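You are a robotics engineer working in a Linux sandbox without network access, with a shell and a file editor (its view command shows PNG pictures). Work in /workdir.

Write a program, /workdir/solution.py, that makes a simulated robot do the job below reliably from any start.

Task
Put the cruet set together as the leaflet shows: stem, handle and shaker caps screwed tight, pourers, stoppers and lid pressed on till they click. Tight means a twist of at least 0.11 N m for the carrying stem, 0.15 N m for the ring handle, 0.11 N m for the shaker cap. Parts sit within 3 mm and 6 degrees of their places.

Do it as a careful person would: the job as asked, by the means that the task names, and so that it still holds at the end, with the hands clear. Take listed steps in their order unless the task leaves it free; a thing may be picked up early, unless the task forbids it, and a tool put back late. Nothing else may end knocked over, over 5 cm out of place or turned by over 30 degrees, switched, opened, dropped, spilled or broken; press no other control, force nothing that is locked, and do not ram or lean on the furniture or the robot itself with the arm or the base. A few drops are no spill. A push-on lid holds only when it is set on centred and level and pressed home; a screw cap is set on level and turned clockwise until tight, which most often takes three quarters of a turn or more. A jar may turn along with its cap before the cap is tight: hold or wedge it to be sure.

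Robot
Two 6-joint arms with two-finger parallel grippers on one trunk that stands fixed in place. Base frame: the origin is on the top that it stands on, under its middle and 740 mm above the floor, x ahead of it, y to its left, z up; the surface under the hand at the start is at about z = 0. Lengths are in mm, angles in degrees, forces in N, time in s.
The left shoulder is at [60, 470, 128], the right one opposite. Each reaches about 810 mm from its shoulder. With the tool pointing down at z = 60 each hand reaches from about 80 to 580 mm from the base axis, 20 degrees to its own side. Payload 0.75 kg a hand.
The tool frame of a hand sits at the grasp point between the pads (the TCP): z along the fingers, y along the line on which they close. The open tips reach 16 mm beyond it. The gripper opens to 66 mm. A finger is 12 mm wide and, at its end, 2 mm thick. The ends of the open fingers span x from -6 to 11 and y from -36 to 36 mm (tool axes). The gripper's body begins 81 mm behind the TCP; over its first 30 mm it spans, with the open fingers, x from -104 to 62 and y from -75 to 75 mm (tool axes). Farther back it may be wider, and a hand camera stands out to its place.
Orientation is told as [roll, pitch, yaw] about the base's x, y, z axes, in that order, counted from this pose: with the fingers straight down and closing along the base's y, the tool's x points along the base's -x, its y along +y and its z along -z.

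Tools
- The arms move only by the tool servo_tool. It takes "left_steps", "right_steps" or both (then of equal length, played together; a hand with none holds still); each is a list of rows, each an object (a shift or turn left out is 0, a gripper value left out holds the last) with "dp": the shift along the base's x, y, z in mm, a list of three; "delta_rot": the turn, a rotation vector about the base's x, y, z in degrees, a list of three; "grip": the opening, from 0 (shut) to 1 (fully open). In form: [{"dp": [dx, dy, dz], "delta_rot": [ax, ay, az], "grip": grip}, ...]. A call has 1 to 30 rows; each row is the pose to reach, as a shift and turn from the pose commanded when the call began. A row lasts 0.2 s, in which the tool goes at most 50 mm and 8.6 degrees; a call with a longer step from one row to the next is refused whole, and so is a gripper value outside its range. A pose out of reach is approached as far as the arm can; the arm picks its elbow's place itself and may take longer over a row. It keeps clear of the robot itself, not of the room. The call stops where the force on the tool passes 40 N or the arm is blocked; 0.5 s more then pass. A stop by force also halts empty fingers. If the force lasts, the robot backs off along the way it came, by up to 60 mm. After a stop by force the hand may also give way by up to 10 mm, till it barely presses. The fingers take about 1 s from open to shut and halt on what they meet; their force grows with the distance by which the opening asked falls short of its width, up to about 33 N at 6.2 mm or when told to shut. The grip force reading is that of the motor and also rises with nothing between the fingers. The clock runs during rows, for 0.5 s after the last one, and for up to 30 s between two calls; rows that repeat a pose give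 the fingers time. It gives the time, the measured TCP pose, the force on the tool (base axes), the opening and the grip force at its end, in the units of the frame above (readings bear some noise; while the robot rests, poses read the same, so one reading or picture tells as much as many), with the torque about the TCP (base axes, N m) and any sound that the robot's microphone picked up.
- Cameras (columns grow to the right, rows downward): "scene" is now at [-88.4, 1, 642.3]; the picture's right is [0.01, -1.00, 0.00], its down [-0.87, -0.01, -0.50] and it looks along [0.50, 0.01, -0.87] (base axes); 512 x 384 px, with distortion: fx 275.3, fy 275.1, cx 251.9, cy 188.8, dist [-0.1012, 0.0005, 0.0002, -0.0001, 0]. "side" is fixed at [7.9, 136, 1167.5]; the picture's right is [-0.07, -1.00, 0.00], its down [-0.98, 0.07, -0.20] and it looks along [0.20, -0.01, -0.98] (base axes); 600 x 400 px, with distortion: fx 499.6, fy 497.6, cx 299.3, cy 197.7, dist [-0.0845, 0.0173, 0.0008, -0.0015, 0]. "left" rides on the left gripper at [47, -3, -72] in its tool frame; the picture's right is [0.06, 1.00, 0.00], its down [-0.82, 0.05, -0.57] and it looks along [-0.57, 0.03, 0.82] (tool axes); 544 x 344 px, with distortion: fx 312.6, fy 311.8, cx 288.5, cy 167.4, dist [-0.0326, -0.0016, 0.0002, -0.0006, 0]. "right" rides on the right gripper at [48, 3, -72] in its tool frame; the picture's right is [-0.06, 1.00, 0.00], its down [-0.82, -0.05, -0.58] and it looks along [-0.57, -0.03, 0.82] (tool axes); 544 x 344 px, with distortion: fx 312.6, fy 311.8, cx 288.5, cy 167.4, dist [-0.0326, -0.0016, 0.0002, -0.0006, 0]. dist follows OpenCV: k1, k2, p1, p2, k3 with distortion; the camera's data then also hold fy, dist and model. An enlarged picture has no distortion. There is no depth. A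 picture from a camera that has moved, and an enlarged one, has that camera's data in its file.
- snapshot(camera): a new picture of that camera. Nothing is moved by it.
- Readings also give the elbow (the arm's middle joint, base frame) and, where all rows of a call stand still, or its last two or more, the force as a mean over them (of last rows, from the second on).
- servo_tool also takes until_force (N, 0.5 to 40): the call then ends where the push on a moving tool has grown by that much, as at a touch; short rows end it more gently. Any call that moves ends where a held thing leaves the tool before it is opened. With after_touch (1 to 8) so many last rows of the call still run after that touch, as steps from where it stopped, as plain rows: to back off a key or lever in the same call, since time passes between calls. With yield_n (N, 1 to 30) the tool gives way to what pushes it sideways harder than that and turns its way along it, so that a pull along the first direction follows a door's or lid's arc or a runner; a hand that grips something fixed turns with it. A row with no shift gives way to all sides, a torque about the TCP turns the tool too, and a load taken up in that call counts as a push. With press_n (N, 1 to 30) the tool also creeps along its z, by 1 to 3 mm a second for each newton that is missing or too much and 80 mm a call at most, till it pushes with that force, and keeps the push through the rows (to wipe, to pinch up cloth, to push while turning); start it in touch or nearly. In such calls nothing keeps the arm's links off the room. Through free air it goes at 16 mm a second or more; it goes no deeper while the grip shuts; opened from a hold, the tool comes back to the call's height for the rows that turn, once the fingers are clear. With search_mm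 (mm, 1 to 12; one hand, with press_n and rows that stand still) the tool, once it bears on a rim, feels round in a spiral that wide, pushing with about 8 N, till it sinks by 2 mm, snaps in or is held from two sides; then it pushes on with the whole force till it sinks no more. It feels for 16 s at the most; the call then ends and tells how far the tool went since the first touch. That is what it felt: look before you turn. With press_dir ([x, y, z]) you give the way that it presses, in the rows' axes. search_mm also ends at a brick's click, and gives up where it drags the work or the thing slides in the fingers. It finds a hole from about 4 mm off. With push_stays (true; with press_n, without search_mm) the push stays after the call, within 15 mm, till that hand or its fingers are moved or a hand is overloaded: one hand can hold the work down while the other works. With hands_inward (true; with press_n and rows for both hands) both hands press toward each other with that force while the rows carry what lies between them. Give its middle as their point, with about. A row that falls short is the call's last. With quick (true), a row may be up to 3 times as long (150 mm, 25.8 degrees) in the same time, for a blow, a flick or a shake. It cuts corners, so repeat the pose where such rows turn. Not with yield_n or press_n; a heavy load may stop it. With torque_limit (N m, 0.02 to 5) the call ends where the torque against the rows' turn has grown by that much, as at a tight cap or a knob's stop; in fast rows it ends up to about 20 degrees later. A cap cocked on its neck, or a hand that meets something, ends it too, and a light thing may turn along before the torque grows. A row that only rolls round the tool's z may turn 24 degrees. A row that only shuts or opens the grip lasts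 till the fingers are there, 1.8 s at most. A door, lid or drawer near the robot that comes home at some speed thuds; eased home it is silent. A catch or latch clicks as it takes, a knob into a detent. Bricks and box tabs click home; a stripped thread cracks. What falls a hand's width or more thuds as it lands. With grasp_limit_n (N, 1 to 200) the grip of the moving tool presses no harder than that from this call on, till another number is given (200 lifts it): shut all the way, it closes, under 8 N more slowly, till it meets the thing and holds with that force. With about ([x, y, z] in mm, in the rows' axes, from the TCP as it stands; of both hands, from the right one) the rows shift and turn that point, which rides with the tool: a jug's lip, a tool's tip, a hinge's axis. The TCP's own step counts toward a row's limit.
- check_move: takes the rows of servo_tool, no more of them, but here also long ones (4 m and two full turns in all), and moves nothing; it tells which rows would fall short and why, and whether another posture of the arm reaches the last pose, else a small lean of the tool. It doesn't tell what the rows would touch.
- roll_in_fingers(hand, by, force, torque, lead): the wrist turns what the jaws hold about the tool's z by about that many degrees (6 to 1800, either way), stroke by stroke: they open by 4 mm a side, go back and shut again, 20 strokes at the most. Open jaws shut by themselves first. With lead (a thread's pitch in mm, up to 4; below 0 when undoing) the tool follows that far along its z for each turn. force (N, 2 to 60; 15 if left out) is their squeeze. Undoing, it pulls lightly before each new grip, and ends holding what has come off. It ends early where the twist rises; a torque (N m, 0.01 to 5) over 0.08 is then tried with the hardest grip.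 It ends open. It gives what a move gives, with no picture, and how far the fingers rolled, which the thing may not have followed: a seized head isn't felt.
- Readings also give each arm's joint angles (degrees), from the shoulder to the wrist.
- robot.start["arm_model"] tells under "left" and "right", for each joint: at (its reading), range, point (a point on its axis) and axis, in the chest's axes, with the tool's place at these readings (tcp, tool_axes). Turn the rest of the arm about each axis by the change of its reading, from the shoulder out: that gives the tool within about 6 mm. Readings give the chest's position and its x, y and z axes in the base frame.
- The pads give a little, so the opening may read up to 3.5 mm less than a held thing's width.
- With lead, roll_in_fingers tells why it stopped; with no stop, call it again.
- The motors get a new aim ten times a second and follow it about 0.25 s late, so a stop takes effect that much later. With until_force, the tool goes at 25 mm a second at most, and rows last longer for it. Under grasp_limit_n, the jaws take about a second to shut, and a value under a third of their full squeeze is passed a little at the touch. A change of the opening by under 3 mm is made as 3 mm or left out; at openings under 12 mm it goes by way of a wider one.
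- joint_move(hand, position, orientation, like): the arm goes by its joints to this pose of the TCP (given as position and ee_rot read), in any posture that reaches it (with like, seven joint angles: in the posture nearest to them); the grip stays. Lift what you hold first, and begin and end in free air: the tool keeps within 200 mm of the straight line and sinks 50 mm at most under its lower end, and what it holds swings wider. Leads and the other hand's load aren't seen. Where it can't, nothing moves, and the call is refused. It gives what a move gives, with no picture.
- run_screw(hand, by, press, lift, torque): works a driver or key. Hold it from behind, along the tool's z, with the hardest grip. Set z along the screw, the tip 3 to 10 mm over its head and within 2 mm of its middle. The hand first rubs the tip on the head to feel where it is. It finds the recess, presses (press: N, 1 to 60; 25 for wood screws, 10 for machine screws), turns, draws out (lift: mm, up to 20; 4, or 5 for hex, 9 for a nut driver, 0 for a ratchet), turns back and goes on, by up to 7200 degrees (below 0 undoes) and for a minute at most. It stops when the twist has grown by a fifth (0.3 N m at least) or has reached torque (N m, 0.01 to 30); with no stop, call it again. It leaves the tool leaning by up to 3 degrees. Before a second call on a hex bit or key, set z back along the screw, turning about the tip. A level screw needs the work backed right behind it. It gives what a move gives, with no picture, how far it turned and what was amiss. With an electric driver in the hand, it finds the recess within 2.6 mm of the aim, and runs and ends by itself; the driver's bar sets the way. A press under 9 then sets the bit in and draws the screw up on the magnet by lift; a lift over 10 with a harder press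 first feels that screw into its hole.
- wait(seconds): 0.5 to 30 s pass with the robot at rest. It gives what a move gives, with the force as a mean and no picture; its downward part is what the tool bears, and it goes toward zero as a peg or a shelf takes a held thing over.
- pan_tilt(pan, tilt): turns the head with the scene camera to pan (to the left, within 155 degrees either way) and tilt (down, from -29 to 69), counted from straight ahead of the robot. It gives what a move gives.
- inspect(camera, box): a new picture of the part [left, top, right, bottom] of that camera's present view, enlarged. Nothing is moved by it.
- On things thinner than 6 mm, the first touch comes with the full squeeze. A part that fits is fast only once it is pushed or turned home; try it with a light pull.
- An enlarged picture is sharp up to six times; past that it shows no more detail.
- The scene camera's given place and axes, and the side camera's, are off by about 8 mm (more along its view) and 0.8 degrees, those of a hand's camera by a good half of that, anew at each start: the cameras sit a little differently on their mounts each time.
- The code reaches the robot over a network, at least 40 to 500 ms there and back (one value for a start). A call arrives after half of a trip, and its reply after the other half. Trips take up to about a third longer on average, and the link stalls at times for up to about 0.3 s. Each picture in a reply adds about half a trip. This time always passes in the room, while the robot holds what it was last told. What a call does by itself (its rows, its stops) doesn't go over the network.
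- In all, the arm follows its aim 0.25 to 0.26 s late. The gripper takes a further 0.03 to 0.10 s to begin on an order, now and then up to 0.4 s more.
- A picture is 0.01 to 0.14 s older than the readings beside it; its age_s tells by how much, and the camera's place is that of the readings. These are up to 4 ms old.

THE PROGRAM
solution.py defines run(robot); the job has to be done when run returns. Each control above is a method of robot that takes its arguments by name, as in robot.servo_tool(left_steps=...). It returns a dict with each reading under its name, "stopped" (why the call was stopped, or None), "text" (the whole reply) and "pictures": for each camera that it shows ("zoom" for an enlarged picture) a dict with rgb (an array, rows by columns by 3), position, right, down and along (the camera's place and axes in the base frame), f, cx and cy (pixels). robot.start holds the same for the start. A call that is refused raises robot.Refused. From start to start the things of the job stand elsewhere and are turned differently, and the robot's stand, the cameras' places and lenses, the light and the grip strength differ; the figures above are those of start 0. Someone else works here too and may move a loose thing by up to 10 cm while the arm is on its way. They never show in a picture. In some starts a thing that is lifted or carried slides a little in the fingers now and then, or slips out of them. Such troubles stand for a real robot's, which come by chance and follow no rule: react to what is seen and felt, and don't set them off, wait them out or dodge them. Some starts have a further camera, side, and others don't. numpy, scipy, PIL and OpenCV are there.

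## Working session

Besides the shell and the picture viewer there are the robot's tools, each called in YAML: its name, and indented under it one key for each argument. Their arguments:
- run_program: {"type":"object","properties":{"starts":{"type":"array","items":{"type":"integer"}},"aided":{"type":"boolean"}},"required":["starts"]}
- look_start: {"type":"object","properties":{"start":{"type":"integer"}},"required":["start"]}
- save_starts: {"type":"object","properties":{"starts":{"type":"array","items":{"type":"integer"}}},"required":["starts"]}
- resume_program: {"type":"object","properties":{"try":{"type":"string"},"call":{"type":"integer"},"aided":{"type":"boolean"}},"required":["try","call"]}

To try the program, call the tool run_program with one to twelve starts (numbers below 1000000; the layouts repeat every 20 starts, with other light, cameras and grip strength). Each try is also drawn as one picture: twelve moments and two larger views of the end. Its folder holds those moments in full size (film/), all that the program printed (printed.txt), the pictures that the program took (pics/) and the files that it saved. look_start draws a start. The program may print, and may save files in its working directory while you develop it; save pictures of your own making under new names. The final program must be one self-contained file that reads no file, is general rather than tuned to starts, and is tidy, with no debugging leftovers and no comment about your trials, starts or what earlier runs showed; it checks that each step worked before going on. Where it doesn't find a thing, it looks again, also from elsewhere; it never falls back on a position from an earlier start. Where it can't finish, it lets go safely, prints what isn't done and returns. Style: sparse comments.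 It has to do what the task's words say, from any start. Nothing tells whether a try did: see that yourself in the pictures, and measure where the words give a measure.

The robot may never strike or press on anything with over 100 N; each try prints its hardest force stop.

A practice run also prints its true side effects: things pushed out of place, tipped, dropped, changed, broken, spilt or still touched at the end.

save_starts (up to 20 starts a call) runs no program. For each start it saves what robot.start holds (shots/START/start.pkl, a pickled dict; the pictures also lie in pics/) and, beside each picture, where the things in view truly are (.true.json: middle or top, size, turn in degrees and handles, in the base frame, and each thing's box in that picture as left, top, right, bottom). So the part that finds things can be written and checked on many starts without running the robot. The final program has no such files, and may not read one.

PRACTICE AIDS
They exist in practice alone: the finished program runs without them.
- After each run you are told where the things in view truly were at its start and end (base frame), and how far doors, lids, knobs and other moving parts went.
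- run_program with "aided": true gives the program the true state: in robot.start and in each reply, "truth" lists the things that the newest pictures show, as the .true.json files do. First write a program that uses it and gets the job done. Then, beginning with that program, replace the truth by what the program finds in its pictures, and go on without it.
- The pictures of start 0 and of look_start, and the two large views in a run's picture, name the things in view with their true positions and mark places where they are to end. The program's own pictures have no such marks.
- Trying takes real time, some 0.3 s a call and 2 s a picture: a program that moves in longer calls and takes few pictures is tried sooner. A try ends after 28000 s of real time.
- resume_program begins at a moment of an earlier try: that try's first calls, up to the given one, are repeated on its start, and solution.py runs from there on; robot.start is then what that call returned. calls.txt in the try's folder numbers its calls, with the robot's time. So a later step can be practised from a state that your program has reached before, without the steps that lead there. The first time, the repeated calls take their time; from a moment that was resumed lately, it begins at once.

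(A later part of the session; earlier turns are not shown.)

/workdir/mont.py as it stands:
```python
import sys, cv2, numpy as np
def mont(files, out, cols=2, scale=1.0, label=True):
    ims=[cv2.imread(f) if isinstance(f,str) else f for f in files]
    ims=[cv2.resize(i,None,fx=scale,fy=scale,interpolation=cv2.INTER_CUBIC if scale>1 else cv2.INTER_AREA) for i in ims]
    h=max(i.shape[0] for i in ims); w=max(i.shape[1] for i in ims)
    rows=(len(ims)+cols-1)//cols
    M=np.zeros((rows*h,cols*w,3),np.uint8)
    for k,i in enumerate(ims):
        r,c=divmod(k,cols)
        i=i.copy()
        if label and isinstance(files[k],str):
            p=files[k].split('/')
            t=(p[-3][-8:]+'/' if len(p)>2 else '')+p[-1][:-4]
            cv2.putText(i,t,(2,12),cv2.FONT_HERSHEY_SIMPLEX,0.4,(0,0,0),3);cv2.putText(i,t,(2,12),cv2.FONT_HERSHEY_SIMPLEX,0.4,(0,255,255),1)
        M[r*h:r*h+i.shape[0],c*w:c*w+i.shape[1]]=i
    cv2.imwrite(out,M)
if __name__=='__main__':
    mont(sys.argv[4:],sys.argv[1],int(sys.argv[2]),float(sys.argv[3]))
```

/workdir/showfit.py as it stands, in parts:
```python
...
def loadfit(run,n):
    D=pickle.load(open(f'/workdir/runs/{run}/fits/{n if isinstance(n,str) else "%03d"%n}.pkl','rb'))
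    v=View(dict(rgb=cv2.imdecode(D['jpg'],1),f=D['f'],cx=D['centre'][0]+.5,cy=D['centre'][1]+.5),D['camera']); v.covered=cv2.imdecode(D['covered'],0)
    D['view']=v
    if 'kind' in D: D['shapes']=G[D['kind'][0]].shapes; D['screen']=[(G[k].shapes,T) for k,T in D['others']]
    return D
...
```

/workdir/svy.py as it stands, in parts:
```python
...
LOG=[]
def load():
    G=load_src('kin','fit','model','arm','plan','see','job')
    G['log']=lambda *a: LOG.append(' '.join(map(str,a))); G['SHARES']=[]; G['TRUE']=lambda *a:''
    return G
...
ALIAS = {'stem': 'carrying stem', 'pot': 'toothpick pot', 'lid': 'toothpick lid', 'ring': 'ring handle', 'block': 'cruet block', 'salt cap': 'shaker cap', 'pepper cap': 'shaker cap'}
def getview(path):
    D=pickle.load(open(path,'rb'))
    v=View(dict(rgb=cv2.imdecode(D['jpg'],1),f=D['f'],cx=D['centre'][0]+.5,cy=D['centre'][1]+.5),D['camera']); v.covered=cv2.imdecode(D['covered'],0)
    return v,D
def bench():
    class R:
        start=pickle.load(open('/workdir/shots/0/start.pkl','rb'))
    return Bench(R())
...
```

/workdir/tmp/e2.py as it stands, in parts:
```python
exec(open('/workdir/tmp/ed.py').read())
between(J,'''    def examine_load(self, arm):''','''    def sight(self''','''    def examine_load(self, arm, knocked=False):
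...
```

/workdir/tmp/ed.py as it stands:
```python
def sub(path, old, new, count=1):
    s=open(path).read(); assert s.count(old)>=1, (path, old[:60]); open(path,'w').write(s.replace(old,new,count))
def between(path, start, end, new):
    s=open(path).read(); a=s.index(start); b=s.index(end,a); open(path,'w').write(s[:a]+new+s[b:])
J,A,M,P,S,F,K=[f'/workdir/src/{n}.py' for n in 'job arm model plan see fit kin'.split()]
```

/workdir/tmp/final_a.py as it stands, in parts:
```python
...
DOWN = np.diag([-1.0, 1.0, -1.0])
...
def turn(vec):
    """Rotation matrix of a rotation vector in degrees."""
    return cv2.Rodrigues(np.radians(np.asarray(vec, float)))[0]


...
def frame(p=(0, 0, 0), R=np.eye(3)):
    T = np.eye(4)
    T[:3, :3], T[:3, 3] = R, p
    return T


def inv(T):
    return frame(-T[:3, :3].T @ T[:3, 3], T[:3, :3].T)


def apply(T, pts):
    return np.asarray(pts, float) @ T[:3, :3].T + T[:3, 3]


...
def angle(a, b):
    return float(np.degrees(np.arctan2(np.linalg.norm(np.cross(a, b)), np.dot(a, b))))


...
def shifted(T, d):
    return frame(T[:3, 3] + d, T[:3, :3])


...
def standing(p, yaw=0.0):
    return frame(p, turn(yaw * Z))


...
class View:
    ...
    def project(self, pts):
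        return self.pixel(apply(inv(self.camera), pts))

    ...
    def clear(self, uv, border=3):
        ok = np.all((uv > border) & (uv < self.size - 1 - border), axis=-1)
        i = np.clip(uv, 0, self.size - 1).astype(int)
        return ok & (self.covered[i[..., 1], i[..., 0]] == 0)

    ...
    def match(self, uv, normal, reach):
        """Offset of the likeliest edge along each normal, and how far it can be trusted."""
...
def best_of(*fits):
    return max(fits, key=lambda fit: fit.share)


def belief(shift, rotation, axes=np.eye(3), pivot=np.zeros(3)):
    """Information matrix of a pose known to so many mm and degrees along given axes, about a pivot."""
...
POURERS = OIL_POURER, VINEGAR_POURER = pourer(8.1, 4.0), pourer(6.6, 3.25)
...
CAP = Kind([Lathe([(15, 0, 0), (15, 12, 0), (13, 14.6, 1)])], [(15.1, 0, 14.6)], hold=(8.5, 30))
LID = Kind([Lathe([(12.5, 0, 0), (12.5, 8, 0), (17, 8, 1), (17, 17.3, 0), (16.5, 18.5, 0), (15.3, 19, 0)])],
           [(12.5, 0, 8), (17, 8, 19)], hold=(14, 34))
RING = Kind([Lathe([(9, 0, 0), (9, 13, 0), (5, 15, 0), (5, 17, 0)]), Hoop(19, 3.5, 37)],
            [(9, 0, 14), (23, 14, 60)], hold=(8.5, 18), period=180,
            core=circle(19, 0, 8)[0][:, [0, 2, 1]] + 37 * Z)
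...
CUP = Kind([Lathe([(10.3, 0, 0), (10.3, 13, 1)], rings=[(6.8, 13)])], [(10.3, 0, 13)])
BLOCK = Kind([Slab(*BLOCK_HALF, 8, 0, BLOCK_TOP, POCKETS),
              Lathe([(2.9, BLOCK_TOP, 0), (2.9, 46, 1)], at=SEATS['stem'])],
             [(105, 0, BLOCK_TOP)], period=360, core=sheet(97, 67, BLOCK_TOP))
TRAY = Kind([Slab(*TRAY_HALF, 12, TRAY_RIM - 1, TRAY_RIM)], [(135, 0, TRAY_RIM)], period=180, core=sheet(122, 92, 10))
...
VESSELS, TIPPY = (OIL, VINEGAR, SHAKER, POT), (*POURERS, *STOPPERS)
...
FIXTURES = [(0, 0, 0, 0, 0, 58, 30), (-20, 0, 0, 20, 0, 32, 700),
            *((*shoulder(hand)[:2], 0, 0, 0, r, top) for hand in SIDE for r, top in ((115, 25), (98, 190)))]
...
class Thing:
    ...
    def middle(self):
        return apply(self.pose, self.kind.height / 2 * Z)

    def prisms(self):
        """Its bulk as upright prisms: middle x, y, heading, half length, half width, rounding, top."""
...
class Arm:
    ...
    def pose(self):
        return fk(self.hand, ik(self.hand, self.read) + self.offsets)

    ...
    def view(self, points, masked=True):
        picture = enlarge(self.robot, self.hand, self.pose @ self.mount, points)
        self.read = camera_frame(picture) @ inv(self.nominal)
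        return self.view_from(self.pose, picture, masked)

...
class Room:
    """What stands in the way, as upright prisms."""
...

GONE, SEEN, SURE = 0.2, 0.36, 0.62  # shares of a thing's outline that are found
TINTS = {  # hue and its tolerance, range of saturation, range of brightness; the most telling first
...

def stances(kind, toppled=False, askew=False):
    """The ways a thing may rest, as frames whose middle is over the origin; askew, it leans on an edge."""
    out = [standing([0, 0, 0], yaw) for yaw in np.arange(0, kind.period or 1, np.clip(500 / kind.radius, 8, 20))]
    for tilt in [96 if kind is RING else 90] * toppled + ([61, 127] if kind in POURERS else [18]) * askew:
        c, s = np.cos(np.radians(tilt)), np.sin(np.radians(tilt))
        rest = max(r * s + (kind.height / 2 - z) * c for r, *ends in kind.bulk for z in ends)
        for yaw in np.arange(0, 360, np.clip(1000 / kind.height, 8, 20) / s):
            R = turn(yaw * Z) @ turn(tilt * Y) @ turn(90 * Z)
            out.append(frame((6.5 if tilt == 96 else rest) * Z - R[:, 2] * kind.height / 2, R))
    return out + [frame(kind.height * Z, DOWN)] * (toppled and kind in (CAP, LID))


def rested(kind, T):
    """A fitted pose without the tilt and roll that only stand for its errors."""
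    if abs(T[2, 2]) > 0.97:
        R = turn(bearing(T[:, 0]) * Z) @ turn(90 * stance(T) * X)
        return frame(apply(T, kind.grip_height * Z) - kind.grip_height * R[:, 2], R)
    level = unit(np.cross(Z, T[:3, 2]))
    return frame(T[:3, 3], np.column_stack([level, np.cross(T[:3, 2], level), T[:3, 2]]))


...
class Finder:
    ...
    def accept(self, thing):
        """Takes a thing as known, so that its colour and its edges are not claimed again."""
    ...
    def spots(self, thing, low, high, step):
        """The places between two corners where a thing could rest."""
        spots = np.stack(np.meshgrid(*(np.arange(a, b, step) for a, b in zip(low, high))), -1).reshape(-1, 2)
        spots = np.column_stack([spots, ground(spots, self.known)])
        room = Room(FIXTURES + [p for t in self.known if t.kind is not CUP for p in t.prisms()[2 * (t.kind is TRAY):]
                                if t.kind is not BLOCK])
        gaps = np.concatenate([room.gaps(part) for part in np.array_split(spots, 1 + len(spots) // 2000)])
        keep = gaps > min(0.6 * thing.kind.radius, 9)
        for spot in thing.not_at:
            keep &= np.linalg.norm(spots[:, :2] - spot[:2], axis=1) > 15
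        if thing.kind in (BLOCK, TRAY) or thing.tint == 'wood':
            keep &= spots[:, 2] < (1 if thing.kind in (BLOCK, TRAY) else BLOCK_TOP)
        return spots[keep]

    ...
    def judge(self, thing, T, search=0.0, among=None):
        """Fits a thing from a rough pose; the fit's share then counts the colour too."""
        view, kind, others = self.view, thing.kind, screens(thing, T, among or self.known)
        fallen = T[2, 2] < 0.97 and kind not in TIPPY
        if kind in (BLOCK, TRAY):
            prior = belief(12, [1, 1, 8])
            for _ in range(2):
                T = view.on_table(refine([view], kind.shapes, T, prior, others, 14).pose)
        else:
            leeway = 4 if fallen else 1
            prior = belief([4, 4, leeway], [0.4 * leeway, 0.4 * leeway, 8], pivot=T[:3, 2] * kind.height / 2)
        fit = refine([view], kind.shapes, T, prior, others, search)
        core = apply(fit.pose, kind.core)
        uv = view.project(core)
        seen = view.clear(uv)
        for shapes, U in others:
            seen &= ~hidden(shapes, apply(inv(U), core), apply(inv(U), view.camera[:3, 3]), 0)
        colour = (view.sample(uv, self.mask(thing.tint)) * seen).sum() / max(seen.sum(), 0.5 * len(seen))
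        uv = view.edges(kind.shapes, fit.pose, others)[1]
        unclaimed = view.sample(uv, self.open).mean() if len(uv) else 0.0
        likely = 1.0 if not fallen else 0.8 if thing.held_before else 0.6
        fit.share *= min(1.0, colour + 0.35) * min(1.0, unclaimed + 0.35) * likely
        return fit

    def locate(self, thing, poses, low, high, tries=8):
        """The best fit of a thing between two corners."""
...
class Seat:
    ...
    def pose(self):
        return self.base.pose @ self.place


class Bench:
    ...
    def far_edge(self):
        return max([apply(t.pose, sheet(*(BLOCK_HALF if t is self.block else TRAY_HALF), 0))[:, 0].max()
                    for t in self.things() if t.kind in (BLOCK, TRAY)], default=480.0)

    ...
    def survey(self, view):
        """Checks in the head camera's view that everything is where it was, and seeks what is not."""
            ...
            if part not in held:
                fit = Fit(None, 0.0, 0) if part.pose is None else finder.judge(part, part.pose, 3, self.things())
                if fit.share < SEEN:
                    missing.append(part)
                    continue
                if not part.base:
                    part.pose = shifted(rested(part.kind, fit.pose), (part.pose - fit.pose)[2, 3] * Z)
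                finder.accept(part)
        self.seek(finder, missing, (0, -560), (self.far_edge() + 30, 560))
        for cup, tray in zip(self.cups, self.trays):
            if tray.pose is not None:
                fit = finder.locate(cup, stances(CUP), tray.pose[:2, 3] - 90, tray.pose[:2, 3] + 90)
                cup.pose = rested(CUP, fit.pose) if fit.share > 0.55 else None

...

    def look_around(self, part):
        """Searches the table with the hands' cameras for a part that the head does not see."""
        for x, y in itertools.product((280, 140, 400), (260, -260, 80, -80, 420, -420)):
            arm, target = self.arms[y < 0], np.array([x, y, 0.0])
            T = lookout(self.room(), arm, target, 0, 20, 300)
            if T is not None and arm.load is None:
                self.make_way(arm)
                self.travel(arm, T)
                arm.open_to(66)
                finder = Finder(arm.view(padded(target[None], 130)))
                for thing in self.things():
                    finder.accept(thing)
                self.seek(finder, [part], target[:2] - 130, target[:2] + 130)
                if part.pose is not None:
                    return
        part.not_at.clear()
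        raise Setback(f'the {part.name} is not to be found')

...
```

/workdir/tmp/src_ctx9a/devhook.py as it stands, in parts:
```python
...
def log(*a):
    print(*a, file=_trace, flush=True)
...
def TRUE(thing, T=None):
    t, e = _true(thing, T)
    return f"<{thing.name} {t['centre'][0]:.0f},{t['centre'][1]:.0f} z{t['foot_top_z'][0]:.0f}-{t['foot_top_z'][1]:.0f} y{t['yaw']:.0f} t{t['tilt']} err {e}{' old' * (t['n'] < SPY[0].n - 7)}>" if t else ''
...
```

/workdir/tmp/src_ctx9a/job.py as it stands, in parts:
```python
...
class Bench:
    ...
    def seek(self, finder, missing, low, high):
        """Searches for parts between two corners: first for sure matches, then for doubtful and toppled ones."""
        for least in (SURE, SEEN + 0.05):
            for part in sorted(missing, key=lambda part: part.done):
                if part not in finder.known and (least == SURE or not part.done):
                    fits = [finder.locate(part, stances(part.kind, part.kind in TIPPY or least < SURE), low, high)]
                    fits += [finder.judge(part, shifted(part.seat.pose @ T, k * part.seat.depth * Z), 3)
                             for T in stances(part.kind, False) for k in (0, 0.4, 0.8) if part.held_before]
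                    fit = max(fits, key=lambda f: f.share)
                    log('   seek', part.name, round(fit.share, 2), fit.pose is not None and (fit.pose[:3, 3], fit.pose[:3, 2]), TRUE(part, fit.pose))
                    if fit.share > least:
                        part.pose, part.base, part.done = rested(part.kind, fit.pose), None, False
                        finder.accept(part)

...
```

View /workdir/tmp/a.png

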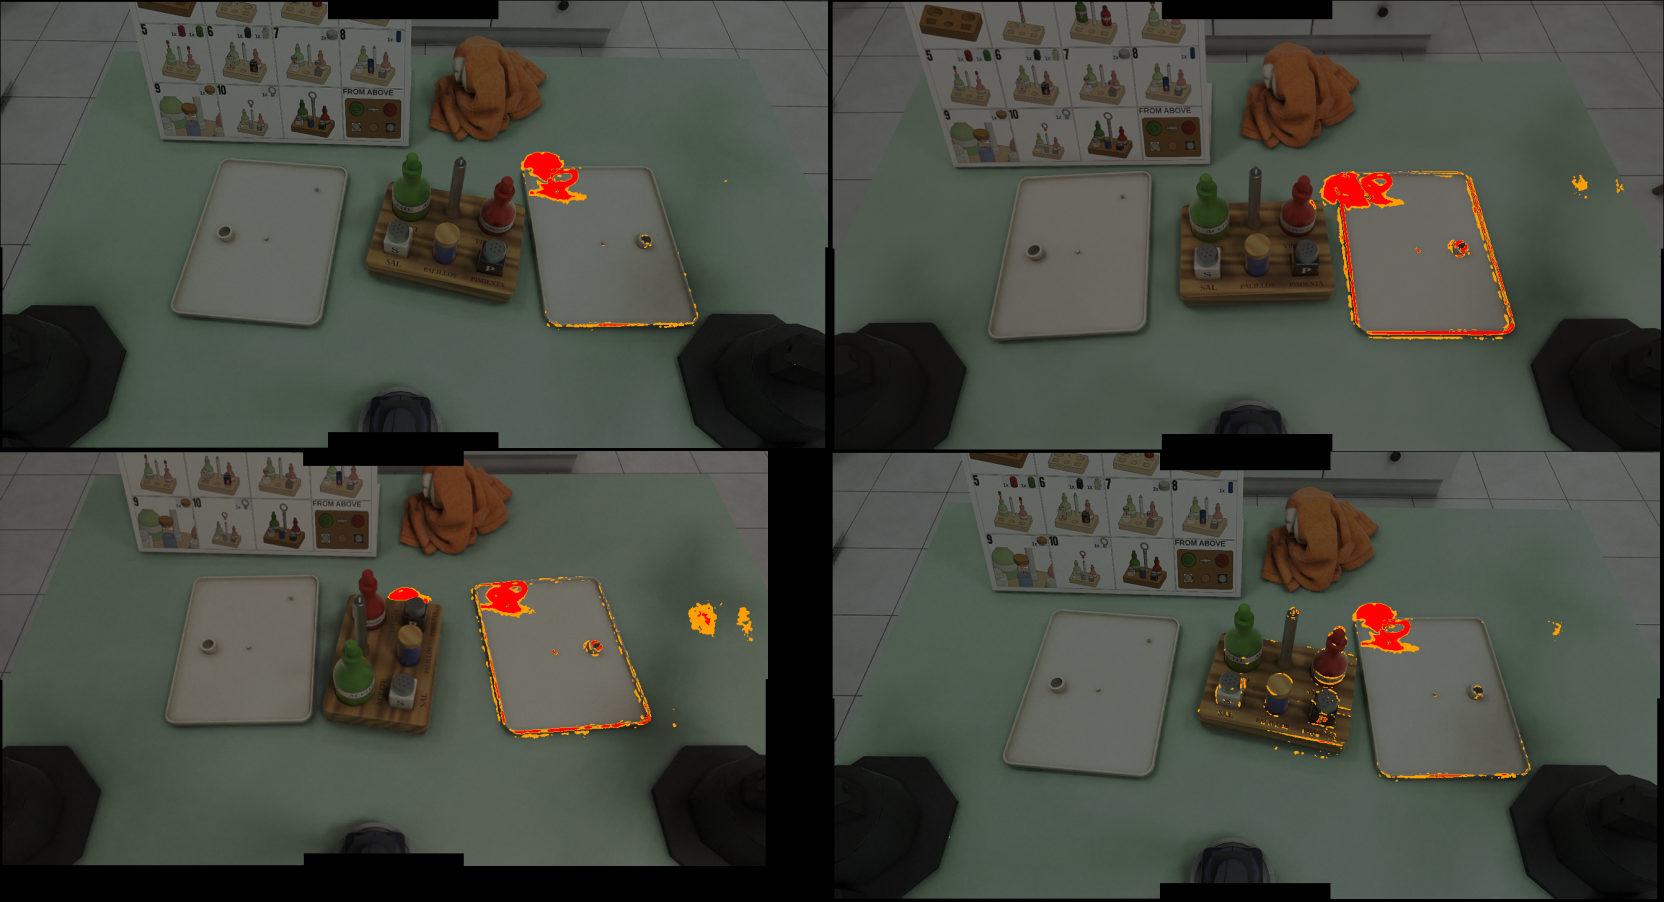

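```bash
cd /workdir && cat svy.py; cat dev.py | head -50; cat > tmp/x.py <<'E'
import re,glob,pickle,os
cases=[]
for f in sorted(glob.glob('/workdir/runs/0[12345]*/trace.txt')):
    run=f.split('/')[-2]; last=None; pend=None
    if not glob.glob(f'/workdir/runs/{run}/fits/s*.pkl'): continue
    for l in open(f):
        m=re.match(r'SURVEY call (\d+)',l)
        if m:
            if pend and last: cases.append((run,pend,last,int(m[1]),l.strip()[-150:]))
            pend=None; last=int(m[1])
        m=re.match(r'SETBACK the (.*) has slipped out',l)
        if m: pend=m[1]
import collections
print(len(cases),collections.Counter(c[1] for c in cases))
pickle.dump(cases,open('/workdir/tmp/dropcases.pkl','wb'))
bad=[c for c in cases if 'unknown [] off []' not in c[4]]
print(len(bad))
for c in bad: print(c[:4],c[4][c[4].find('unknown'):][:130])
E
python3 - < tmp/x.py; nproc
```

```text
"""offline test of the head survey: python3 svy.py [k n] ; prints only what is wrong"""
import sys, glob, pickle, time, os, re
sys.path.insert(0,'/workdir')
import cv2, numpy as np
cv2.setNumThreads(1)
from dev import load_src, draw, mont
LOG=[]
def load():
    G=load_src('kin','fit','model','arm','plan','see','job')
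    G['log']=lambda *a: LOG.append(' '.join(map(str,a))); G['SHARES']=[]; G['TRUE']=lambda *a:''
    return G
G=load(); globals().update({k:v for k,v in G.items() if not k.startswith('__')})
ALIAS = {'stem': 'carrying stem', 'pot': 'toothpick pot', 'lid': 'toothpick lid', 'ring': 'ring handle', 'block': 'cruet block', 'salt cap': 'shaker cap', 'pepper cap': 'shaker cap'}
def getview(path):
    D=pickle.load(open(path,'rb'))
    v=View(dict(rgb=cv2.imdecode(D['jpg'],1),f=D['f'],cx=D['centre'][0]+.5,cy=D['centre'][1]+.5),D['camera']); v.covered=cv2.imdecode(D['covered'],0)
    return v,D
def bench():
    class R:
        start=pickle.load(open('/workdir/shots/0/start.pkl','rb'))
    return Bench(R())
def trial(path):
    LOG.clear()
    v,D=getview(path); T=D['truth']; b=bench(); t0=time.process_time()
    b.survey(v)
    t=T['cruet block'][0]; after=refine([v],BLOCK.shapes,b.block.pose,belief(12,[1,1,8]))
    true=standing([*t['centre'][:2],0],t['yaw']); notes=[]
    if abs(wrap(bearing(true[:,0])-bearing(after.pose[:,0])))>5: notes.append('BLOCK YAW')
    v.camera=true@inv(after.pose)@v.camera; b.block.pose=true
    for x in (*b.trays,*b.parts.values()): x.pose=None
    LOG.clear(); b.survey(v)
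    for n,p in b.parts.items():
        if p.pose is None: notes.append(f'{n} MISSING'); continue
        t=min(T[ALIAS.get(n,n)],key=lambda t:np.linalg.norm(p.middle-t['centre'])); e=p.middle-t['centre']
        if np.linalg.norm(e)>9 or (t['tilt']<20)!=(p.pose[2,2]>.9): notes.append(f'{n} off {e.round()} up={(p.pose[2,2]>.9)}/{t["tilt"]}')
    for names,d in ((('carrying stem','toothpick pot','salt shaker'),(0,0)),(('ring handle','toothpick lid','pepper shaker'),(0,0))):
        c=np.array([T[n][0]['centre'][:2] for n in names]); mid=(c[0]+c[2])/2; yaw=T[names[2]][0]['yaw']+90
        ok=[t for t in b.trays if t.pose is not None and np.linalg.norm(t.pose[:2,3]-mid)<22 and abs(wrap(bearing(t.pose[:,0])-yaw,180))<4]
        if not ok: notes.append(f'tray {mid} wrong')
    notes+=[l.strip() for l in LOG if 'survey tray' in l and float(l.split()[-1])<0.8]
    return b,v,notes,time.process_time()-t0
PATHS=sorted(glob.glob('/workdir/runs/0[2-9][0-9]_start*/fits/s0011.pkl'))
if __name__=='__main__':
    k,n=(int(a) for a in sys.argv[1:3]) if len(sys.argv)>2 else (0,1)
    for path in PATHS[k::n]:
        try:
            b,v,notes,cpu=trial(path)
            low=[re.sub(r' \(array.*','',l.replace('   seek ','')) for l in LOG if 'seek' in l and float(re.search(r' (\d\.\d+)',l)[1])<0.55]
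            print(path.split('/')[3],f'{cpu:.0f}s',notes,low,flush=True)
        except Setback as s: print(path,s)
import pickle, json, os, sys
from mont import mont
def load_src(*names):
    code=''.join(open(f'/workdir/src/{n}.py').read() for n in names)
    g={}
    exec(compile(code,'src','exec'),g)
    return g
import cv2, numpy as np
np.set_printoptions(precision=2,suppress=True,linewidth=200)
def ld(path):
    L=pickle.load(open(path,'rb'))
    for p in L:
        if 'rgb' in p: p['rgb']=cv2.imdecode(p['rgb'],1)
    return L
def camframe(p):
    T=np.eye(4); R=np.column_stack([p['right'],p['down'],p['along']]); u,_,vt=np.linalg.svd(R); T[:3,:3]=u@vt; T[:3,3]=p['position']; return T
def draw(view,items,scale=1,others=(),img=None):
    im=cv2.resize(view.rgb[...,::-1],None,fx=scale,fy=scale,interpolation=cv2.INTER_CUBIC).copy() if img is None else img
    for shapes,T,col in items:
        P,uv,n=view.edges(shapes,T,others)
        for u in uv:
            cv2.circle(im,tuple(np.round(((u+0.5)*scale-0.5)*16).astype(int)),14,col,-1,cv2.LINE_AA,4)
    return im
def truth(s):
    T={}
    for cam in ('scene','side','left','right'):
        f=f'/workdir/shots/{s}/pics/000_{cam}.true.json'
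        if os.path.exists(f):
            for t in json.load(open(f))['things']:
                if 'size' in t: T[(t['name'],str(t['centre']))]=t
    return list(T.values())
72 Counter({'oil cruet': 9, 'vinegar pourer': 7, 'vinegar cruet': 7, 'salt shaker': 6, 'pepper shaker': 6, 'pot': 6, 'oil stopper': 6, 'ring': 6, 'oil pourer': 4, 'lid': 3, 'salt cap': 3, 'vinegar stopper': 3, 'pepper cap': 3, 'stem': 3})
48
('024_start186', 'salt shaker', 427, 450) ]
('027_start257', 'salt shaker', 422, 444) ]
('028_start260', 'vinegar pourer', 398, 420) unknown [] off [('salt shaker', '<salt shaker 196,258 z4-66 y-87 t0 err [ 5.8 -0.  -0.1]>')]
('028_start260', 'lid', 2099, 2110) unknown [] off [('lid', '<lid 351,-476 z0-19 y-110 t180 err [-6.8  1.5 -0.6]>')]
('028_start261', 'oil stopper', 379, 403) unknown [] off [('vinegar stopper', '<vinegar stopper 314,-291 z2-22 y79 t90 err [4.5 2.4 0. ]>')]
('028_start264', 'oil cruet', 187, 211) ]
('028_start264', 'vinegar pourer', 346, 369) ]
('028_start264', 'pepper shaker', 570, 593) ]
('028_start264', 'lid', 831, 853) ]
('028_start265', 'vinegar cruet', 205, 228) ]
('028_start265', 'oil stopper', 406, 430) ]
('028_start265', 'salt cap', 631, 654) ]
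('028_start265', 'ring', 916, 939) ]
('028_start268', 'pepper shaker', 522, 545) unknown [] off [('pepper shaker', '<pepper shaker 193,-489 z0-34 y71 t90 err [ 1.2 -4.7 -3.2]>')]
('028_start269', 'oil pourer', 266, 288) ]
('028_start269', 'vinegar stopper', 480, 503) ]
('028_start269', 'salt cap', 655, 678) ]
('028_start269', 'ring', 993, 1016) ]
('028_start271', 'oil cruet', 179, 202) unknown ['oil cruet'] off []
('028_start278', 'oil cruet', 167, 189) ]
('028_start278', 'vinegar pourer', 303, 324) ]
('030_start332', 'oil cruet', 157, 181) ]
('030_start332', 'vinegar pourer', 294, 317) ]
('030_start332', 'salt shaker', 500, 523) ]
('030_start332', 'pepper cap', 737, 761) ]
('030_start332', 'ring', 902, 926) ]
('030_start334', 'oil cruet', 188, 212) ]
('030_start334', 'oil pourer', 281, 305) ]
('030_start335', 'vinegar cruet', 189, 212) ]
('030_start335', 'vinegar pourer', 341, 364) ]
('030_start335', 'salt shaker', 533, 557) ]
('030_start336', 'stem', 56, 81) ]
('030_start336', 'vinegar cruet', 277, 298) ]
('030_start336', 'oil pourer', 330, 355) ]
('030_start336', 'oil stopper', 471, 495) ]
('030_start336', 'pepper shaker', 638, 662) ]
('030_start336', 'pot', 892, 918) ]
('030_start336', 'pot', 918, 942) ]
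('030_start336', 'pot', 942, 991) ]
('030_start337', 'oil cruet', 182, 206) unknown [] off [('vinegar pourer', '<vinegar pourer 375,-360 z5-42 y-90 t0 err [ 4.6  1.7 -1.5]>')]
('030_start337', 'vinegar pourer', 325, 348) unknown [] off [('vinegar pourer', '<vinegar pourer 370,-358 z6-52 y-100 t21 err [ 11.7  -4.6 -11.2]>')]
('030_start338', 'vinegar cruet', 226, 249) ]
('030_start338', 'oil stopper', 484, 510) ]
('030_start338', 'salt shaker', 907, 931) ]
('030_start338', 'pepper cap', 1101, 1125) ]
('030_start338', 'ring', 1279, 1303) ]
('030_start339', 'vinegar stopper', 449, 475) unknown [] off [('vinegar stopper', '<vinegar stopper 265,-247 z2-22 y-103 t90 err [-5.6 -0.6 -0. ]>')]
('030_start339', 'ring', 1493, 1514) unknown [] off [('ring', '<ring 419,-231 z-7-35 y-78 t111 err [-290.4   19.2   17.3]>')]
2
```

```bash
cd /workdir && cp -r src tmp/src_a && cat > drops.py <<'E'
"""offline test of the head's search for dropped parts: python3 drops.py k n [filter]"""
from svy import *
CASES=pickle.load(open('/workdir/tmp/dropcases.pkl','rb'))
def setup(run,name,a,b):
    va,A=getview(f'/workdir/runs/{run}/fits/s{a:04d}.pkl'); vb,B=getview(f'/workdir/runs/{run}/fits/s{b:04d}.pkl')
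    j=bench(); trays=[T for n,k,T in A['things'] if n=='tray']; poses={n:T for n,k,T in A['things']}
    j.block.pose=poses['block']
    for t,T in zip(j.trays,trays): t.pose=T
    done=True
    for n,p in j.parts.items():
        done=done and n!=name
        p.pose=poses.get(n)
        if done and p.pose is not None: p.base=p.seat.base; p.place=inv(p.base.pose)@p.pose; p.done=p.held_before=True
    p=j.parts[name]; p.pose=None; p.held_before=True; j.setbacks=1; j.earlier=va
    return j,p,vb,B
def case(run,name,a,b,_=None):
    LOG.clear(); j,p,vb,B=setup(run,name,a,b); t0=time.process_time(); j.survey(vb); cpu=time.process_time()-t0
    T=B['truth'].get(ALIAS.get(name,name),[]); T=[t for t in T if t['n']>b-7]
    sh=[re.search(r' (\d\.\d+)',l)[1] for l in LOG if l.startswith('   seek '+name)]
    und=[n for n,q in j.parts.items() if q.held_before and q is not p and not q.done]
    if not T: return f'{run} {name}: no truth, found {p.pose is not None and p.middle.round()} {sh}',False,j,vb
    if p.pose is None: return f'{run} {name}: MISSING {sh} true {[(t["centre"],t["tilt"]) for t in T]} cpu {cpu:.0f}',False,j,vb
    t=min(T,key=lambda t:np.linalg.norm(p.middle-t['centre'])); e=p.middle-t['centre']; tilt=angle(p.pose[:3,2],Z)
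    ok=np.linalg.norm(e)<9 and abs(tilt-t['tilt'])<9 and not und
    return f'{run} {name}: {"ok" if ok else "OFF"} {sh} err {e.round()} tilt {tilt:.0f}/{t["tilt"]} at {t["centre"]} cpu {cpu:.0f} {und or ""}',ok,j,vb
if __name__=='__main__':
    k,n=(int(a) for a in sys.argv[1:3])
    cs=[c for c in CASES if len(sys.argv)<4 or re.search(sys.argv[3],c[0]+' '+c[1])]
    for c in cs[k::n]: print(case(*c)[0],flush=True)
E
(python3 drops.py 0 2 > tmp/d0.txt & python3 drops.py 1 2 > tmp/d1.txt; wait) 2>&1 | tail -5; cat tmp/d0.txt tmp/d1.txt | sort > tmp/base.txt; grep -c ': ok' tmp/base.txt; grep -v ': ok' tmp/base.txt; grep -c "'0.[345]" tmp/base.txt
```

```text
55
028_start260 lid: OFF ['0.77'] err [-7.  2. -1.] tilt 0/180 at [351.0, -476.0, 10.0] cpu 3 
028_start264 lid: OFF ['0.78'] err [-12.   2.  -1.] tilt 0/180 at [292.0, -170.0, 14.0] cpu 3 
028_start264 vinegar pourer: MISSING ['0.21', '0.21'] true [([278.0, -322.0, 17.0], 92)] cpu 3
028_start269 oil pourer: MISSING ['0.15', '0.15'] true [([220.0, 348.0, 23.0], 0)] cpu 3
028_start269 ring: MISSING ['0.33', '0.34'] true [([382.0, -153.0, 16.0], 84)] cpu 16
028_start278 vinegar pourer: OFF ['0.56', '0.75'] err [ 5.  7. -1.] tilt 127/58 at [281.0, -192.0, 19.0] cpu 3 
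030_start332 ring: OFF ['0.48', '0.48'] err [ 69. 217.  15.] tilt 0/85 at [379.0, -161.0, 15.0] cpu 16 ['pepper cap']
030_start332 vinegar pourer: OFF ['0.65'] err [6. 0. 0.] tilt 90/127 at [251.0, -282.0, 17.0] cpu 3 
030_start334 oil pourer: MISSING ['0.27', '0.27'] true [([582.0, -2.0, 15.0], 63)] cpu 3
030_start335 salt shaker: MISSING ['0.41', '0.35'] true [([256.0, 398.0, 29.0], 77)] cpu 19
030_start335 vinegar pourer: OFF ['0.64'] err [10. -3. -1.] tilt 90/57 at [279.0, -279.0, 19.0] cpu 3 
030_start336 pepper shaker: OFF ['0.4', '0.42'] err [ 7. -3. -6.] tilt 90/80 at [249.0, -393.0, 28.0] cpu 6 
030_start336 pot: OFF ['0.26', '0.55'] err [ 7. -1. -9.] tilt 90/103 at [115.0, 109.0, 23.0] cpu 3 
030_start336 pot: OFF ['0.28', '0.56'] err [ 7. -1. -9.] tilt 90/103 at [117.0, 111.0, 23.0] cpu 3 
030_start337 vinegar pourer: OFF ['0.59', '0.65'] err [ 12.  -5. -11.] tilt 127/21 at [370.0, -358.0, 29.0] cpu 6 
030_start338 ring: OFF ['0.35', '0.43'] err [-221. -116.   26.] tilt 18/97 at [418.0, -53.0, 7.0] cpu 17 
030_start339 ring: OFF ['0.37', '0.42'] err [-290.   19.   17.] tilt 19/111 at [419.0, -231.0, 14.0] cpu 16 
32
```

```bash
cd /workdir && cat > tmp/x.py <<'E'
exec(open('/workdir/tmp/ed.py').read())
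between(S,'def stances(kind','def rested(','''def changes(view, earlier):
    """A mask of where two views of the head camera differ, but for thin lines."""
    differs = (np.linalg.norm(view.smooth - earlier.smooth, axis=2) > 12).astype(np.uint8)
    return cv2.dilate(cv2.morphologyEx(differs, cv2.MORPH_OPEN, np.ones((5, 5))), np.ones((11, 11)))


def stances(kind, toppled=False, askew=False):
    """The ways a thing may rest, as frames whose middle is over the origin; askew, it leans on an edge."""
    out = [standing([0, 0, 0], yaw) for yaw in np.arange(0, kind.period or 1, np.clip(500 / kind.radius, 8, 20))]
    bulk = [kind.bulk[0], (3.5, 14, 60)] if kind is RING else kind.bulk
    for tilt in [96 if kind is RING else 90] * toppled + ([18, 61, 127] if kind in POURERS else [18, 78, 108]) * askew:
        c, s = np.cos(np.radians(tilt)), np.sin(np.radians(tilt))
        rest = max(r * s + (kind.height / 2 - z) * c for r, *ends in bulk for z in ends)
        for yaw in np.arange(0, 360, np.clip(1000 / kind.height, 8, 20) / s):
            R = turn(yaw * Z) @ turn(tilt * Y) @ turn(90 * Z)
            out.append(frame(rest * Z - R[:, 2] * kind.height / 2, R))
    return out + [frame(kind.height * Z, DOWN)] * (toppled and kind in (CAP, LID))


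''')
sub(S,'''        room = Room(FIXTURES + [p for t in self.known if t.kind is not CUP for p in t.prisms()[2 * (t.kind is TRAY):]
                                if t.kind is not BLOCK])
''','''        flat = (BLOCK, CUP, TRAY) if thing.held_before else (BLOCK, CUP)
        room = Room(FIXTURES + [p for t in self.known if t.kind not in flat for p in t.prisms()[2 * (t.kind is TRAY):]])
''')
sub(S,'''            leeway = 4 if fallen else 1
            prior = belief([4, 4, leeway], [0.4 * leeway, 0.4 * leeway, 8], pivot=T[:3, 2] * kind.height / 2)
''','''            rise, tilt = (4, TILT) if fallen else (1, 0.4)
            prior = belief([4, 4, rise], [tilt, tilt, 8], pivot=T[:3, 2] * kind.height / 2)
''')
sub(S,'GONE, SEEN, SURE =','TILT = 6\nGONE, SEEN, SURE =')
between(J,'        self.seek(finder, missing, (0, -560)','    def look_around','''        area = (0, -560), (self.far_edge() + 30, 560)
        self.seek(finder, missing, *area, SURE)
        self.seek(finder, [part for part in missing if not part.held_before], *area, SEEN + 0.05)
        for cup, tray in zip(self.cups, self.trays):
            if tray.pose is not None:
                fit = finder.locate(cup, stances(CUP), tray.pose[:2, 3] - 90, tray.pose[:2, 3] + 90)
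                cup.pose = rested(CUP, fit.pose) if fit.share > 0.55 else None
                log('   survey cup', round(fit.share, 2), fit.pose is not None and apply(inv(tray.pose), fit.pose[:3, 3]))
        if not self.setbacks:
            self.earlier = view
        finder.open *= changes(view, self.earlier)
        self.seek(finder, [part for part in missing if part.held_before and not part.done], (0, -560), (680, 560), 0.3)

    def seek(self, finder, missing, low, high, least):
        """Searches for parts between two corners; a match that need not be sure may also lie toppled or askew."""
        for part in sorted(missing, key=lambda part: part.done):
            if part not in finder.known:
                poses = stances(part.kind, part.kind in TIPPY or least < SURE, least < SURE and self.setbacks > 0)
                fits = [finder.locate(part, poses, low, high)]
                fits += [finder.judge(part, shifted(part.seat.pose @ T, k * part.seat.depth * Z), 3)
                         for T in stances(part.kind) for k in (0, 0.4, 0.8) if part.held_before]
                fit = best_of(*fits)
                log('   seek', part.name, round(fit.share, 2), fit.pose is not None and (fit.pose[:3, 3], fit.pose[:3, 2]), TRUE(part, fit.pose))
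                if fit.share > least:
                    part.pose, part.base, part.done = rested(part.kind, fit.pose), None, False
                    finder.accept(part)

''')
E
python3 - < tmp/x.py
(python3 drops.py 0 2 > tmp/d0.txt & python3 drops.py 1 2 > tmp/d1.txt; wait) 2>&1 | tail -5; cat tmp/d0.txt tmp/d1.txt | sort > tmp/new.txt; grep -c ': ok' tmp/new.txt; grep -v ': ok' tmp/new.txt; grep -E "ring|shaker|pot" tmp/new.txt | grep ': ok'
```

```text
54
028_start260 lid: OFF ['0.77'] err [-7.  2. -1.] tilt 0/180 at [351.0, -476.0, 10.0] cpu 3 
028_start262 ring: OFF ['0.51', '0.58'] err [-5.  3.  5.] tilt 112/97 at [539.0, -231.0, 7.0] cpu 10 
028_start264 lid: OFF ['0.78'] err [-12.   2.  -1.] tilt 0/180 at [292.0, -170.0, 14.0] cpu 3 
028_start264 vinegar pourer: MISSING ['0.21', '0.11'] true [([278.0, -322.0, 17.0], 92)] cpu 3
028_start265 salt cap: OFF ['0.61', '0.61'] err [ 6. -1.  0.] tilt 0/180 at [189.0, 223.0, 11.0] cpu 4 
028_start269 oil pourer: MISSING ['0.15', '0.11'] true [([220.0, 348.0, 23.0], 0)] cpu 3
028_start269 ring: OFF ['0.6', '0.53'] err [2. 5. 3.] tilt 73/84 at [382.0, -153.0, 16.0] cpu 10 
028_start269 salt cap: OFF ['0.6', '0.48'] err [-2. -5. 10.] tilt 108/0 at [199.0, 255.0, 11.0] cpu 4 
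028_start278 vinegar pourer: OFF ['0.56', '0.75'] err [ 5.  7. -1.] tilt 127/58 at [281.0, -192.0, 19.0] cpu 4 
030_start332 vinegar pourer: OFF ['0.65'] err [6. 0. 0.] tilt 90/127 at [251.0, -282.0, 17.0] cpu 3 
030_start333 stem: OFF ['0.36', '0.56'] err [-18.  -9.  21.] tilt 106/91 at [345.0, 184.0, 13.0] cpu 6 
030_start334 oil pourer: OFF ['0.27', '0.83'] err [-7. -7.  1.] tilt 61/63 at [582.0, -2.0, 15.0] cpu 4 
030_start335 salt shaker: OFF ['0.41', '0.6'] err [ 8.  5. -3.] tilt 76/77 at [256.0, 398.0, 29.0] cpu 8 
030_start335 vinegar pourer: OFF ['0.64'] err [10. -3. -1.] tilt 90/57 at [279.0, -279.0, 19.0] cpu 3 
030_start336 pepper shaker: OFF ['0.41', '0.57'] err [ 20. -16.  -8.] tilt 111/80 at [249.0, -393.0, 28.0] cpu 6 
030_start336 pot: OFF ['0.28', '0.65'] err [ 7. -1. -7.] tilt 103/103 at [117.0, 111.0, 23.0] cpu 4 
030_start336 stem: OFF ['0.37', '0.65'] err [-6. -5. 18.] tilt 109/91 at [248.0, 150.0, 13.0] cpu 6 
030_start338 ring: OFF ['0.35', '0.63'] err [ 3. 12.  4.] tilt 108/97 at [418.0, -53.0, 7.0] cpu 11 
024_start186 salt shaker: ok ['0.43', '0.6'] err [-2. -3.  0.] tilt 89/90 at [291.0, 227.0, 21.0] cpu 9 
027_start257 salt shaker: ok ['0.35', '0.55'] err [ 4.  3. -1.] tilt 89/90 at [323.0, 277.0, 21.0] cpu 9 
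028_start260 pepper shaker: ok ['0.64'] err [-1. -4. -0.] tilt 0/0 at [226.0, -359.0, 35.0] cpu 4 
028_start260 pot: ok ['0.36', '0.73'] err [ 4. -1.  0.] tilt 89/90 at [204.0, 156.0, 20.0] cpu 4 
028_start264 pepper shaker: ok ['0.35', '0.57'] err [-8.  0. -3.] tilt 95/90 at [276.0, -240.0, 21.0] cpu 6 
028_start265 ring: ok ['0.83'] err [ 4. -3. -0.] tilt 0/0 at [363.0, -244.0, 34.0] cpu 6 
028_start268 pepper shaker: ok ['0.39', '0.53'] err [ 1. -4. -2.] tilt 90/90 at [193.0, -489.0, 17.0] cpu 7 
030_start311 salt shaker: ok ['0.37', '0.65'] err [-3. -2.  0.] tilt 89/90 at [40.0, 250.0, 17.0] cpu 10 
030_start332 ring: ok ['0.49', '0.5'] err [ 7.  2. -3.] tilt 93/85 at [379.0, -161.0, 15.0] cpu 11 
030_start332 salt shaker: ok ['0.39', '0.54'] err [ 5.  3. -0.] tilt 89/90 at [217.0, 291.0, 21.0] cpu 15 
030_start333 pepper shaker: ok ['0.4', '0.66'] err [ 2. -4. -1.] tilt 91/90 at [225.0, -310.0, 21.0] cpu 6 
030_start333 pot: ok ['0.25', '0.71'] err [-1.  3. -0.] tilt 91/90 at [282.0, 228.0, 20.0] cpu 4 
030_start336 pot: ok ['0.26', '0.63'] err [ 5. -2.  2.] tilt 104/103 at [115.0, 109.0, 23.0] cpu 3 
030_start336 pot: ok ['0.35', '0.57'] err [ 5. -2. -2.] tilt 92/90 at [73.0, 95.0, 16.0] cpu 4 
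030_start338 salt shaker: ok ['0.35', '0.57'] err [ 3.  7. -0.] tilt 90/90 at [370.0, 145.0, 21.0] cpu 10 
030_start339 pepper shaker: ok ['0.39', '0.52'] err [-3. -0.  1.] tilt 87/90 at [297.0, -262.0, 21.0] cpu 6 
030_start339 pot: ok ['0.73'] err [-3. -1. -0.] tilt 0/0 at [192.0, 148.0, 39.0] cpu 3 
030_start339 ring: ok ['0.37', '0.5'] err [ 0. -2. -1.] tilt 109/111 at [419.0, -231.0, 14.0] cpu 11 
```

```bash
cd /workdir && cat > tmp/x.py <<'E'
exec(open('/workdir/tmp/ed.py').read())
sub(J,'''                poses = stances(part.kind, part.kind in TIPPY or least < SURE, least < SURE and self.setbacks > 0)
                fits = [finder.locate(part, poses, low, high)]
''','''                fits = [finder.locate(part, stances(part.kind, part.kind in TIPPY or least < SURE), low, high)]
                if least < SURE and self.setbacks:
                    fits.append(finder.locate(part, stances(part.kind, askew=True), low, high))
''')
sub(S,'''        likely = 1.0 if not fallen else 0.8 if thing.held_before else 0.6
''','''        likely = 1.0 if not fallen else (0.8 if thing.held_before else 0.6) - 0.12 * (0.17 < abs(fit.pose[2, 2]) < 0.97)
''')
E
python3 - < tmp/x.py
(python3 drops.py 0 2 > tmp/d0.txt & python3 drops.py 1 2 > tmp/d1.txt; wait) 2>&1 | tail -5; cat tmp/d0.txt tmp/d1.txt | sort > tmp/new.txt; grep -c ': ok' tmp/new.txt; grep -v ': ok' tmp/new.txt
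cat > tmp/x.py <<'E'
from showfit import *
ims=[]
for run,n,p in (('028_start264','s0369',(278,-322,17)),('028_start269','s0288',(220,348,23)),('030_start336','s0662',(249,-393,28)),('030_start333','s0081',(345,184,13))):
    if not os.path.exists(f'/workdir/runs/{run}/fits/{n}.pkl'): continue
    D=loadfit(run,n); v=D['view']; uv=v.project(np.array(p,float)).astype(int)
    im=v.rgb[max(uv[1]-70,0):uv[1]+70,uv[0]-80:uv[0]+80][...,::-1]
    ims.append(cv2.resize(im,None,fx=2.5,fy=2.5,interpolation=cv2.INTER_CUBIC))
cv2.imwrite('tmp/a.png',np.hstack(ims))
E
python3 - < tmp/x.py
```

```text
54
028_start260 lid: OFF ['0.77'] err [-7.  2. -1.] tilt 0/180 at [351.0, -476.0, 10.0] cpu 3 
028_start264 lid: OFF ['0.78'] err [-12.   2.  -1.] tilt 0/180 at [292.0, -170.0, 14.0] cpu 3 
028_start264 vinegar pourer: MISSING ['0.21', '0.11'] true [([278.0, -322.0, 17.0], 92)] cpu 3
028_start265 salt cap: OFF ['0.61', '0.61'] err [ 6. -1.  0.] tilt 0/180 at [189.0, 223.0, 11.0] cpu 4 
028_start269 oil pourer: MISSING ['0.15', '0.11'] true [([220.0, 348.0, 23.0], 0)] cpu 3
028_start269 ring: OFF ['0.6', '0.48'] err [ 9.  3. -5.] tilt 96/84 at [382.0, -153.0, 16.0] cpu 11 
028_start269 salt cap: OFF ['0.6', '0.47'] err [ 1. -2.  0.] tilt 180/0 at [199.0, 255.0, 11.0] cpu 4 
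028_start278 vinegar pourer: OFF ['0.56', '0.75'] err [ 5.  7. -1.] tilt 127/58 at [281.0, -192.0, 19.0] cpu 4 
030_start332 vinegar pourer: OFF ['0.65'] err [6. 0. 0.] tilt 90/127 at [251.0, -282.0, 17.0] cpu 3 
030_start333 vinegar cruet: OFF ['0.45', '0.63'] err [-4.  4.  9.] tilt 93/92 at [410.0, -307.0, 27.0] cpu 5 
030_start334 oil pourer: OFF ['0.27', '0.83'] err [-7. -7.  1.] tilt 61/63 at [582.0, -2.0, 15.0] cpu 4 
030_start335 salt shaker: OFF ['0.41', '0.51'] err [ 8.  5. -3.] tilt 76/77 at [256.0, 398.0, 29.0] cpu 9 
030_start335 vinegar pourer: OFF ['0.64'] err [10. -3. -1.] tilt 90/57 at [279.0, -279.0, 19.0] cpu 3 
030_start336 pepper shaker: OFF ['0.41', '0.5'] err [11. -8. -7.] tilt 77/80 at [249.0, -393.0, 28.0] cpu 6 
030_start336 pot: OFF ['0.26', '0.65'] err [  8.  -0. -10.] tilt 80/103 at [115.0, 109.0, 23.0] cpu 4 
030_start336 pot: OFF ['0.28', '0.65'] err [  8.  -1. -10.] tilt 80/103 at [117.0, 111.0, 23.0] cpu 4 
030_start338 ring: OFF ['0.35', '0.65'] err [ 7.  7. -2.] tilt 95/97 at [418.0, -53.0, 7.0] cpu 11 
030_start339 ring: OFF ['0.37', '0.44'] err [-4. -4. -7.] tilt 97/111 at [419.0, -231.0, 14.0] cpu 11 
```

View /workdir/tmp/a.png

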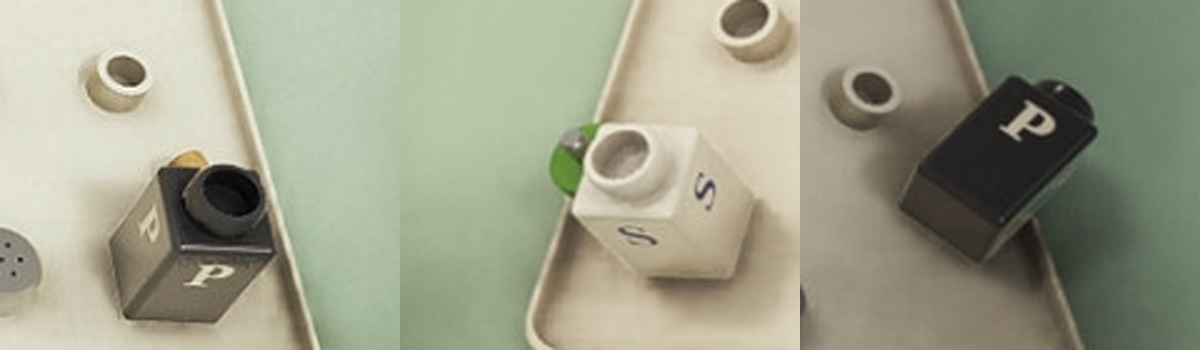

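```bash
cd /workdir && for f in runs/0[12]*/trace.txt runs/030_start3[01]*/trace.txt; do if grep -q "slipped out" $f && ! grep -q "^DROP " $f; then echo "== $f"; grep -B9 "slipped out" $f | grep -v "^   fit\|settle" | cut -c1-235; fi; done 2>/dev/null | head -80; grep -l "slipped out" runs/*/printed.txt 2>/dev/null | tr '\n' ' '
```

```text
== runs/024_start186/trace.txt
#434 t=651.0 servo_tool left n=3 [[-0.0, -0.3, -5.6], [0.0, 0.0, -0.0]]  -> p=[192.6, 247.6, 59.7] r=[-0.2, 17.0, -175.3] F=[0.1, -1.2, 3.7] M=[0.13, 0.06, -0.03] w=42.8 g=0.0 
#435 t=652.4 servo_tool left n=3 [0.0]  -> p=[193.0, 248.1, 58.8] r=[-0.1, 17.1, -175.4] F=[0.1, -3.8, 4.2] M=[0.17, -0.13, 0.12] w=33.0 g=33.1 
#437 t=654.8 servo_tool left n=8 [[0.9, -3.8, 36.0], [-0.9, -0.4, -0.2]]  -> p=[192.7, 248.8, 87.2] r=[-0.4, 17.0, -175.3] F=[-1.7, 0.4, -6.7] M=[-0.13, -0.11, 0.05] w=33.0 g=32.6 
#439 t=657.6 servo_tool left n=20 [[45.0, -225.1, 35.5], [-0.7, -0.3, -4.5]]  -> p=[258.1, 138.9, 145.1] r=[12.1, 28.4, -171.2] F=[0.5, -1.3, 0.1] M=[0.0, 0.03, -0.07] w=0.0 g=22.9 STOP
     TEXT stopped in row 6 (left hand): the held thing left the tool; the commanded pose is now the measured one
SETBACK the salt shaker has slipped out of the fingers
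== runs/027_start257/trace.txt
#432 t=749.2 servo_tool left n=7 [[1.6, -3.5, 37.7], [-0.6, -1.2, -0.3]]  -> p=[297.8, 263.6, 88.0] r=[-1.6, 16.6, -0.6] F=[3.0, -0.8, -5.8] M=[0.0, -0.01, -0.05] w=33.0 g=33.0 
#434 t=752.2 servo_tool left n=28 [[-9.3, -253.1, 23.7], [-2.3, -5.4, -165.5]]  -> p=[292.8, 196.4, 143.1] r=[-2.9, 3.5, -33.8] F=[1.3, -1.5, 0.6] M=[0.09, 0.05, -0.02] w=0.0 g=24.7 STOP
     TEXT stopped in row 7 (left hand): the held thing left the tool; the commanded pose is now the measured one
SETBACK the salt shaker has slipped out of the fingers
== runs/030_start311/trace.txt
#570 t=997.2 servo_tool left n=8 [[2.1, -3.6, 35.8], [-0.7, -1.0, 0.2]]  -> p=[200.8, 256.3, 84.0] r=[0.9, 13.7, -3.5] F=[0.4, 1.7, -6.5] M=[-0.15, -0.03, -0.09] w=33.1 g=32.7 
#572 t=1003.4 servo_tool left n=17 [[-137.3, -122.9, 76.1], [-33.7, -6.8, -109.0]]  -> p=[160.4, 196.4, 110.3] r=[-11.2, 6.9, -48.9] F=[0.8, -1.4, 0.2] M=[0.09, 0.08, -0.07] w=0.0 g=23.6 STOP
     TEXT stopped in row 8 (left hand): the held thing left the tool; the commanded pose is now the measured one
SETBACK the salt shaker has slipped out of the fingers
runs/024_start186/printed.txt runs/027_start257/printed.txt runs/028_start260/printed.txt runs/028_start261/printed.txt runs/028_start262/printed.txt runs/028_start264/printed.txt runs/028_start265/printed.txt runs/028_start267/printed.txt runs/028_start268/printed.txt runs/028_start269/printed.txt runs/028_start271/printed.txt runs/028_start278/printed.txt runs/029_start300/printed.txt runs/029_start307/printed.txt runs/029_start311/printed.txt runs/030_start311/printed.txt runs/030_start332/printed.txt runs/030_start333/printed.txt runs/030_start334/printed.txt runs/030_start335/printed.txt runs/030_start336/printed.txt runs/030_start337/printed.txt runs/030_start338/printed.txt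 runs/030_start339/printed.txt 
```

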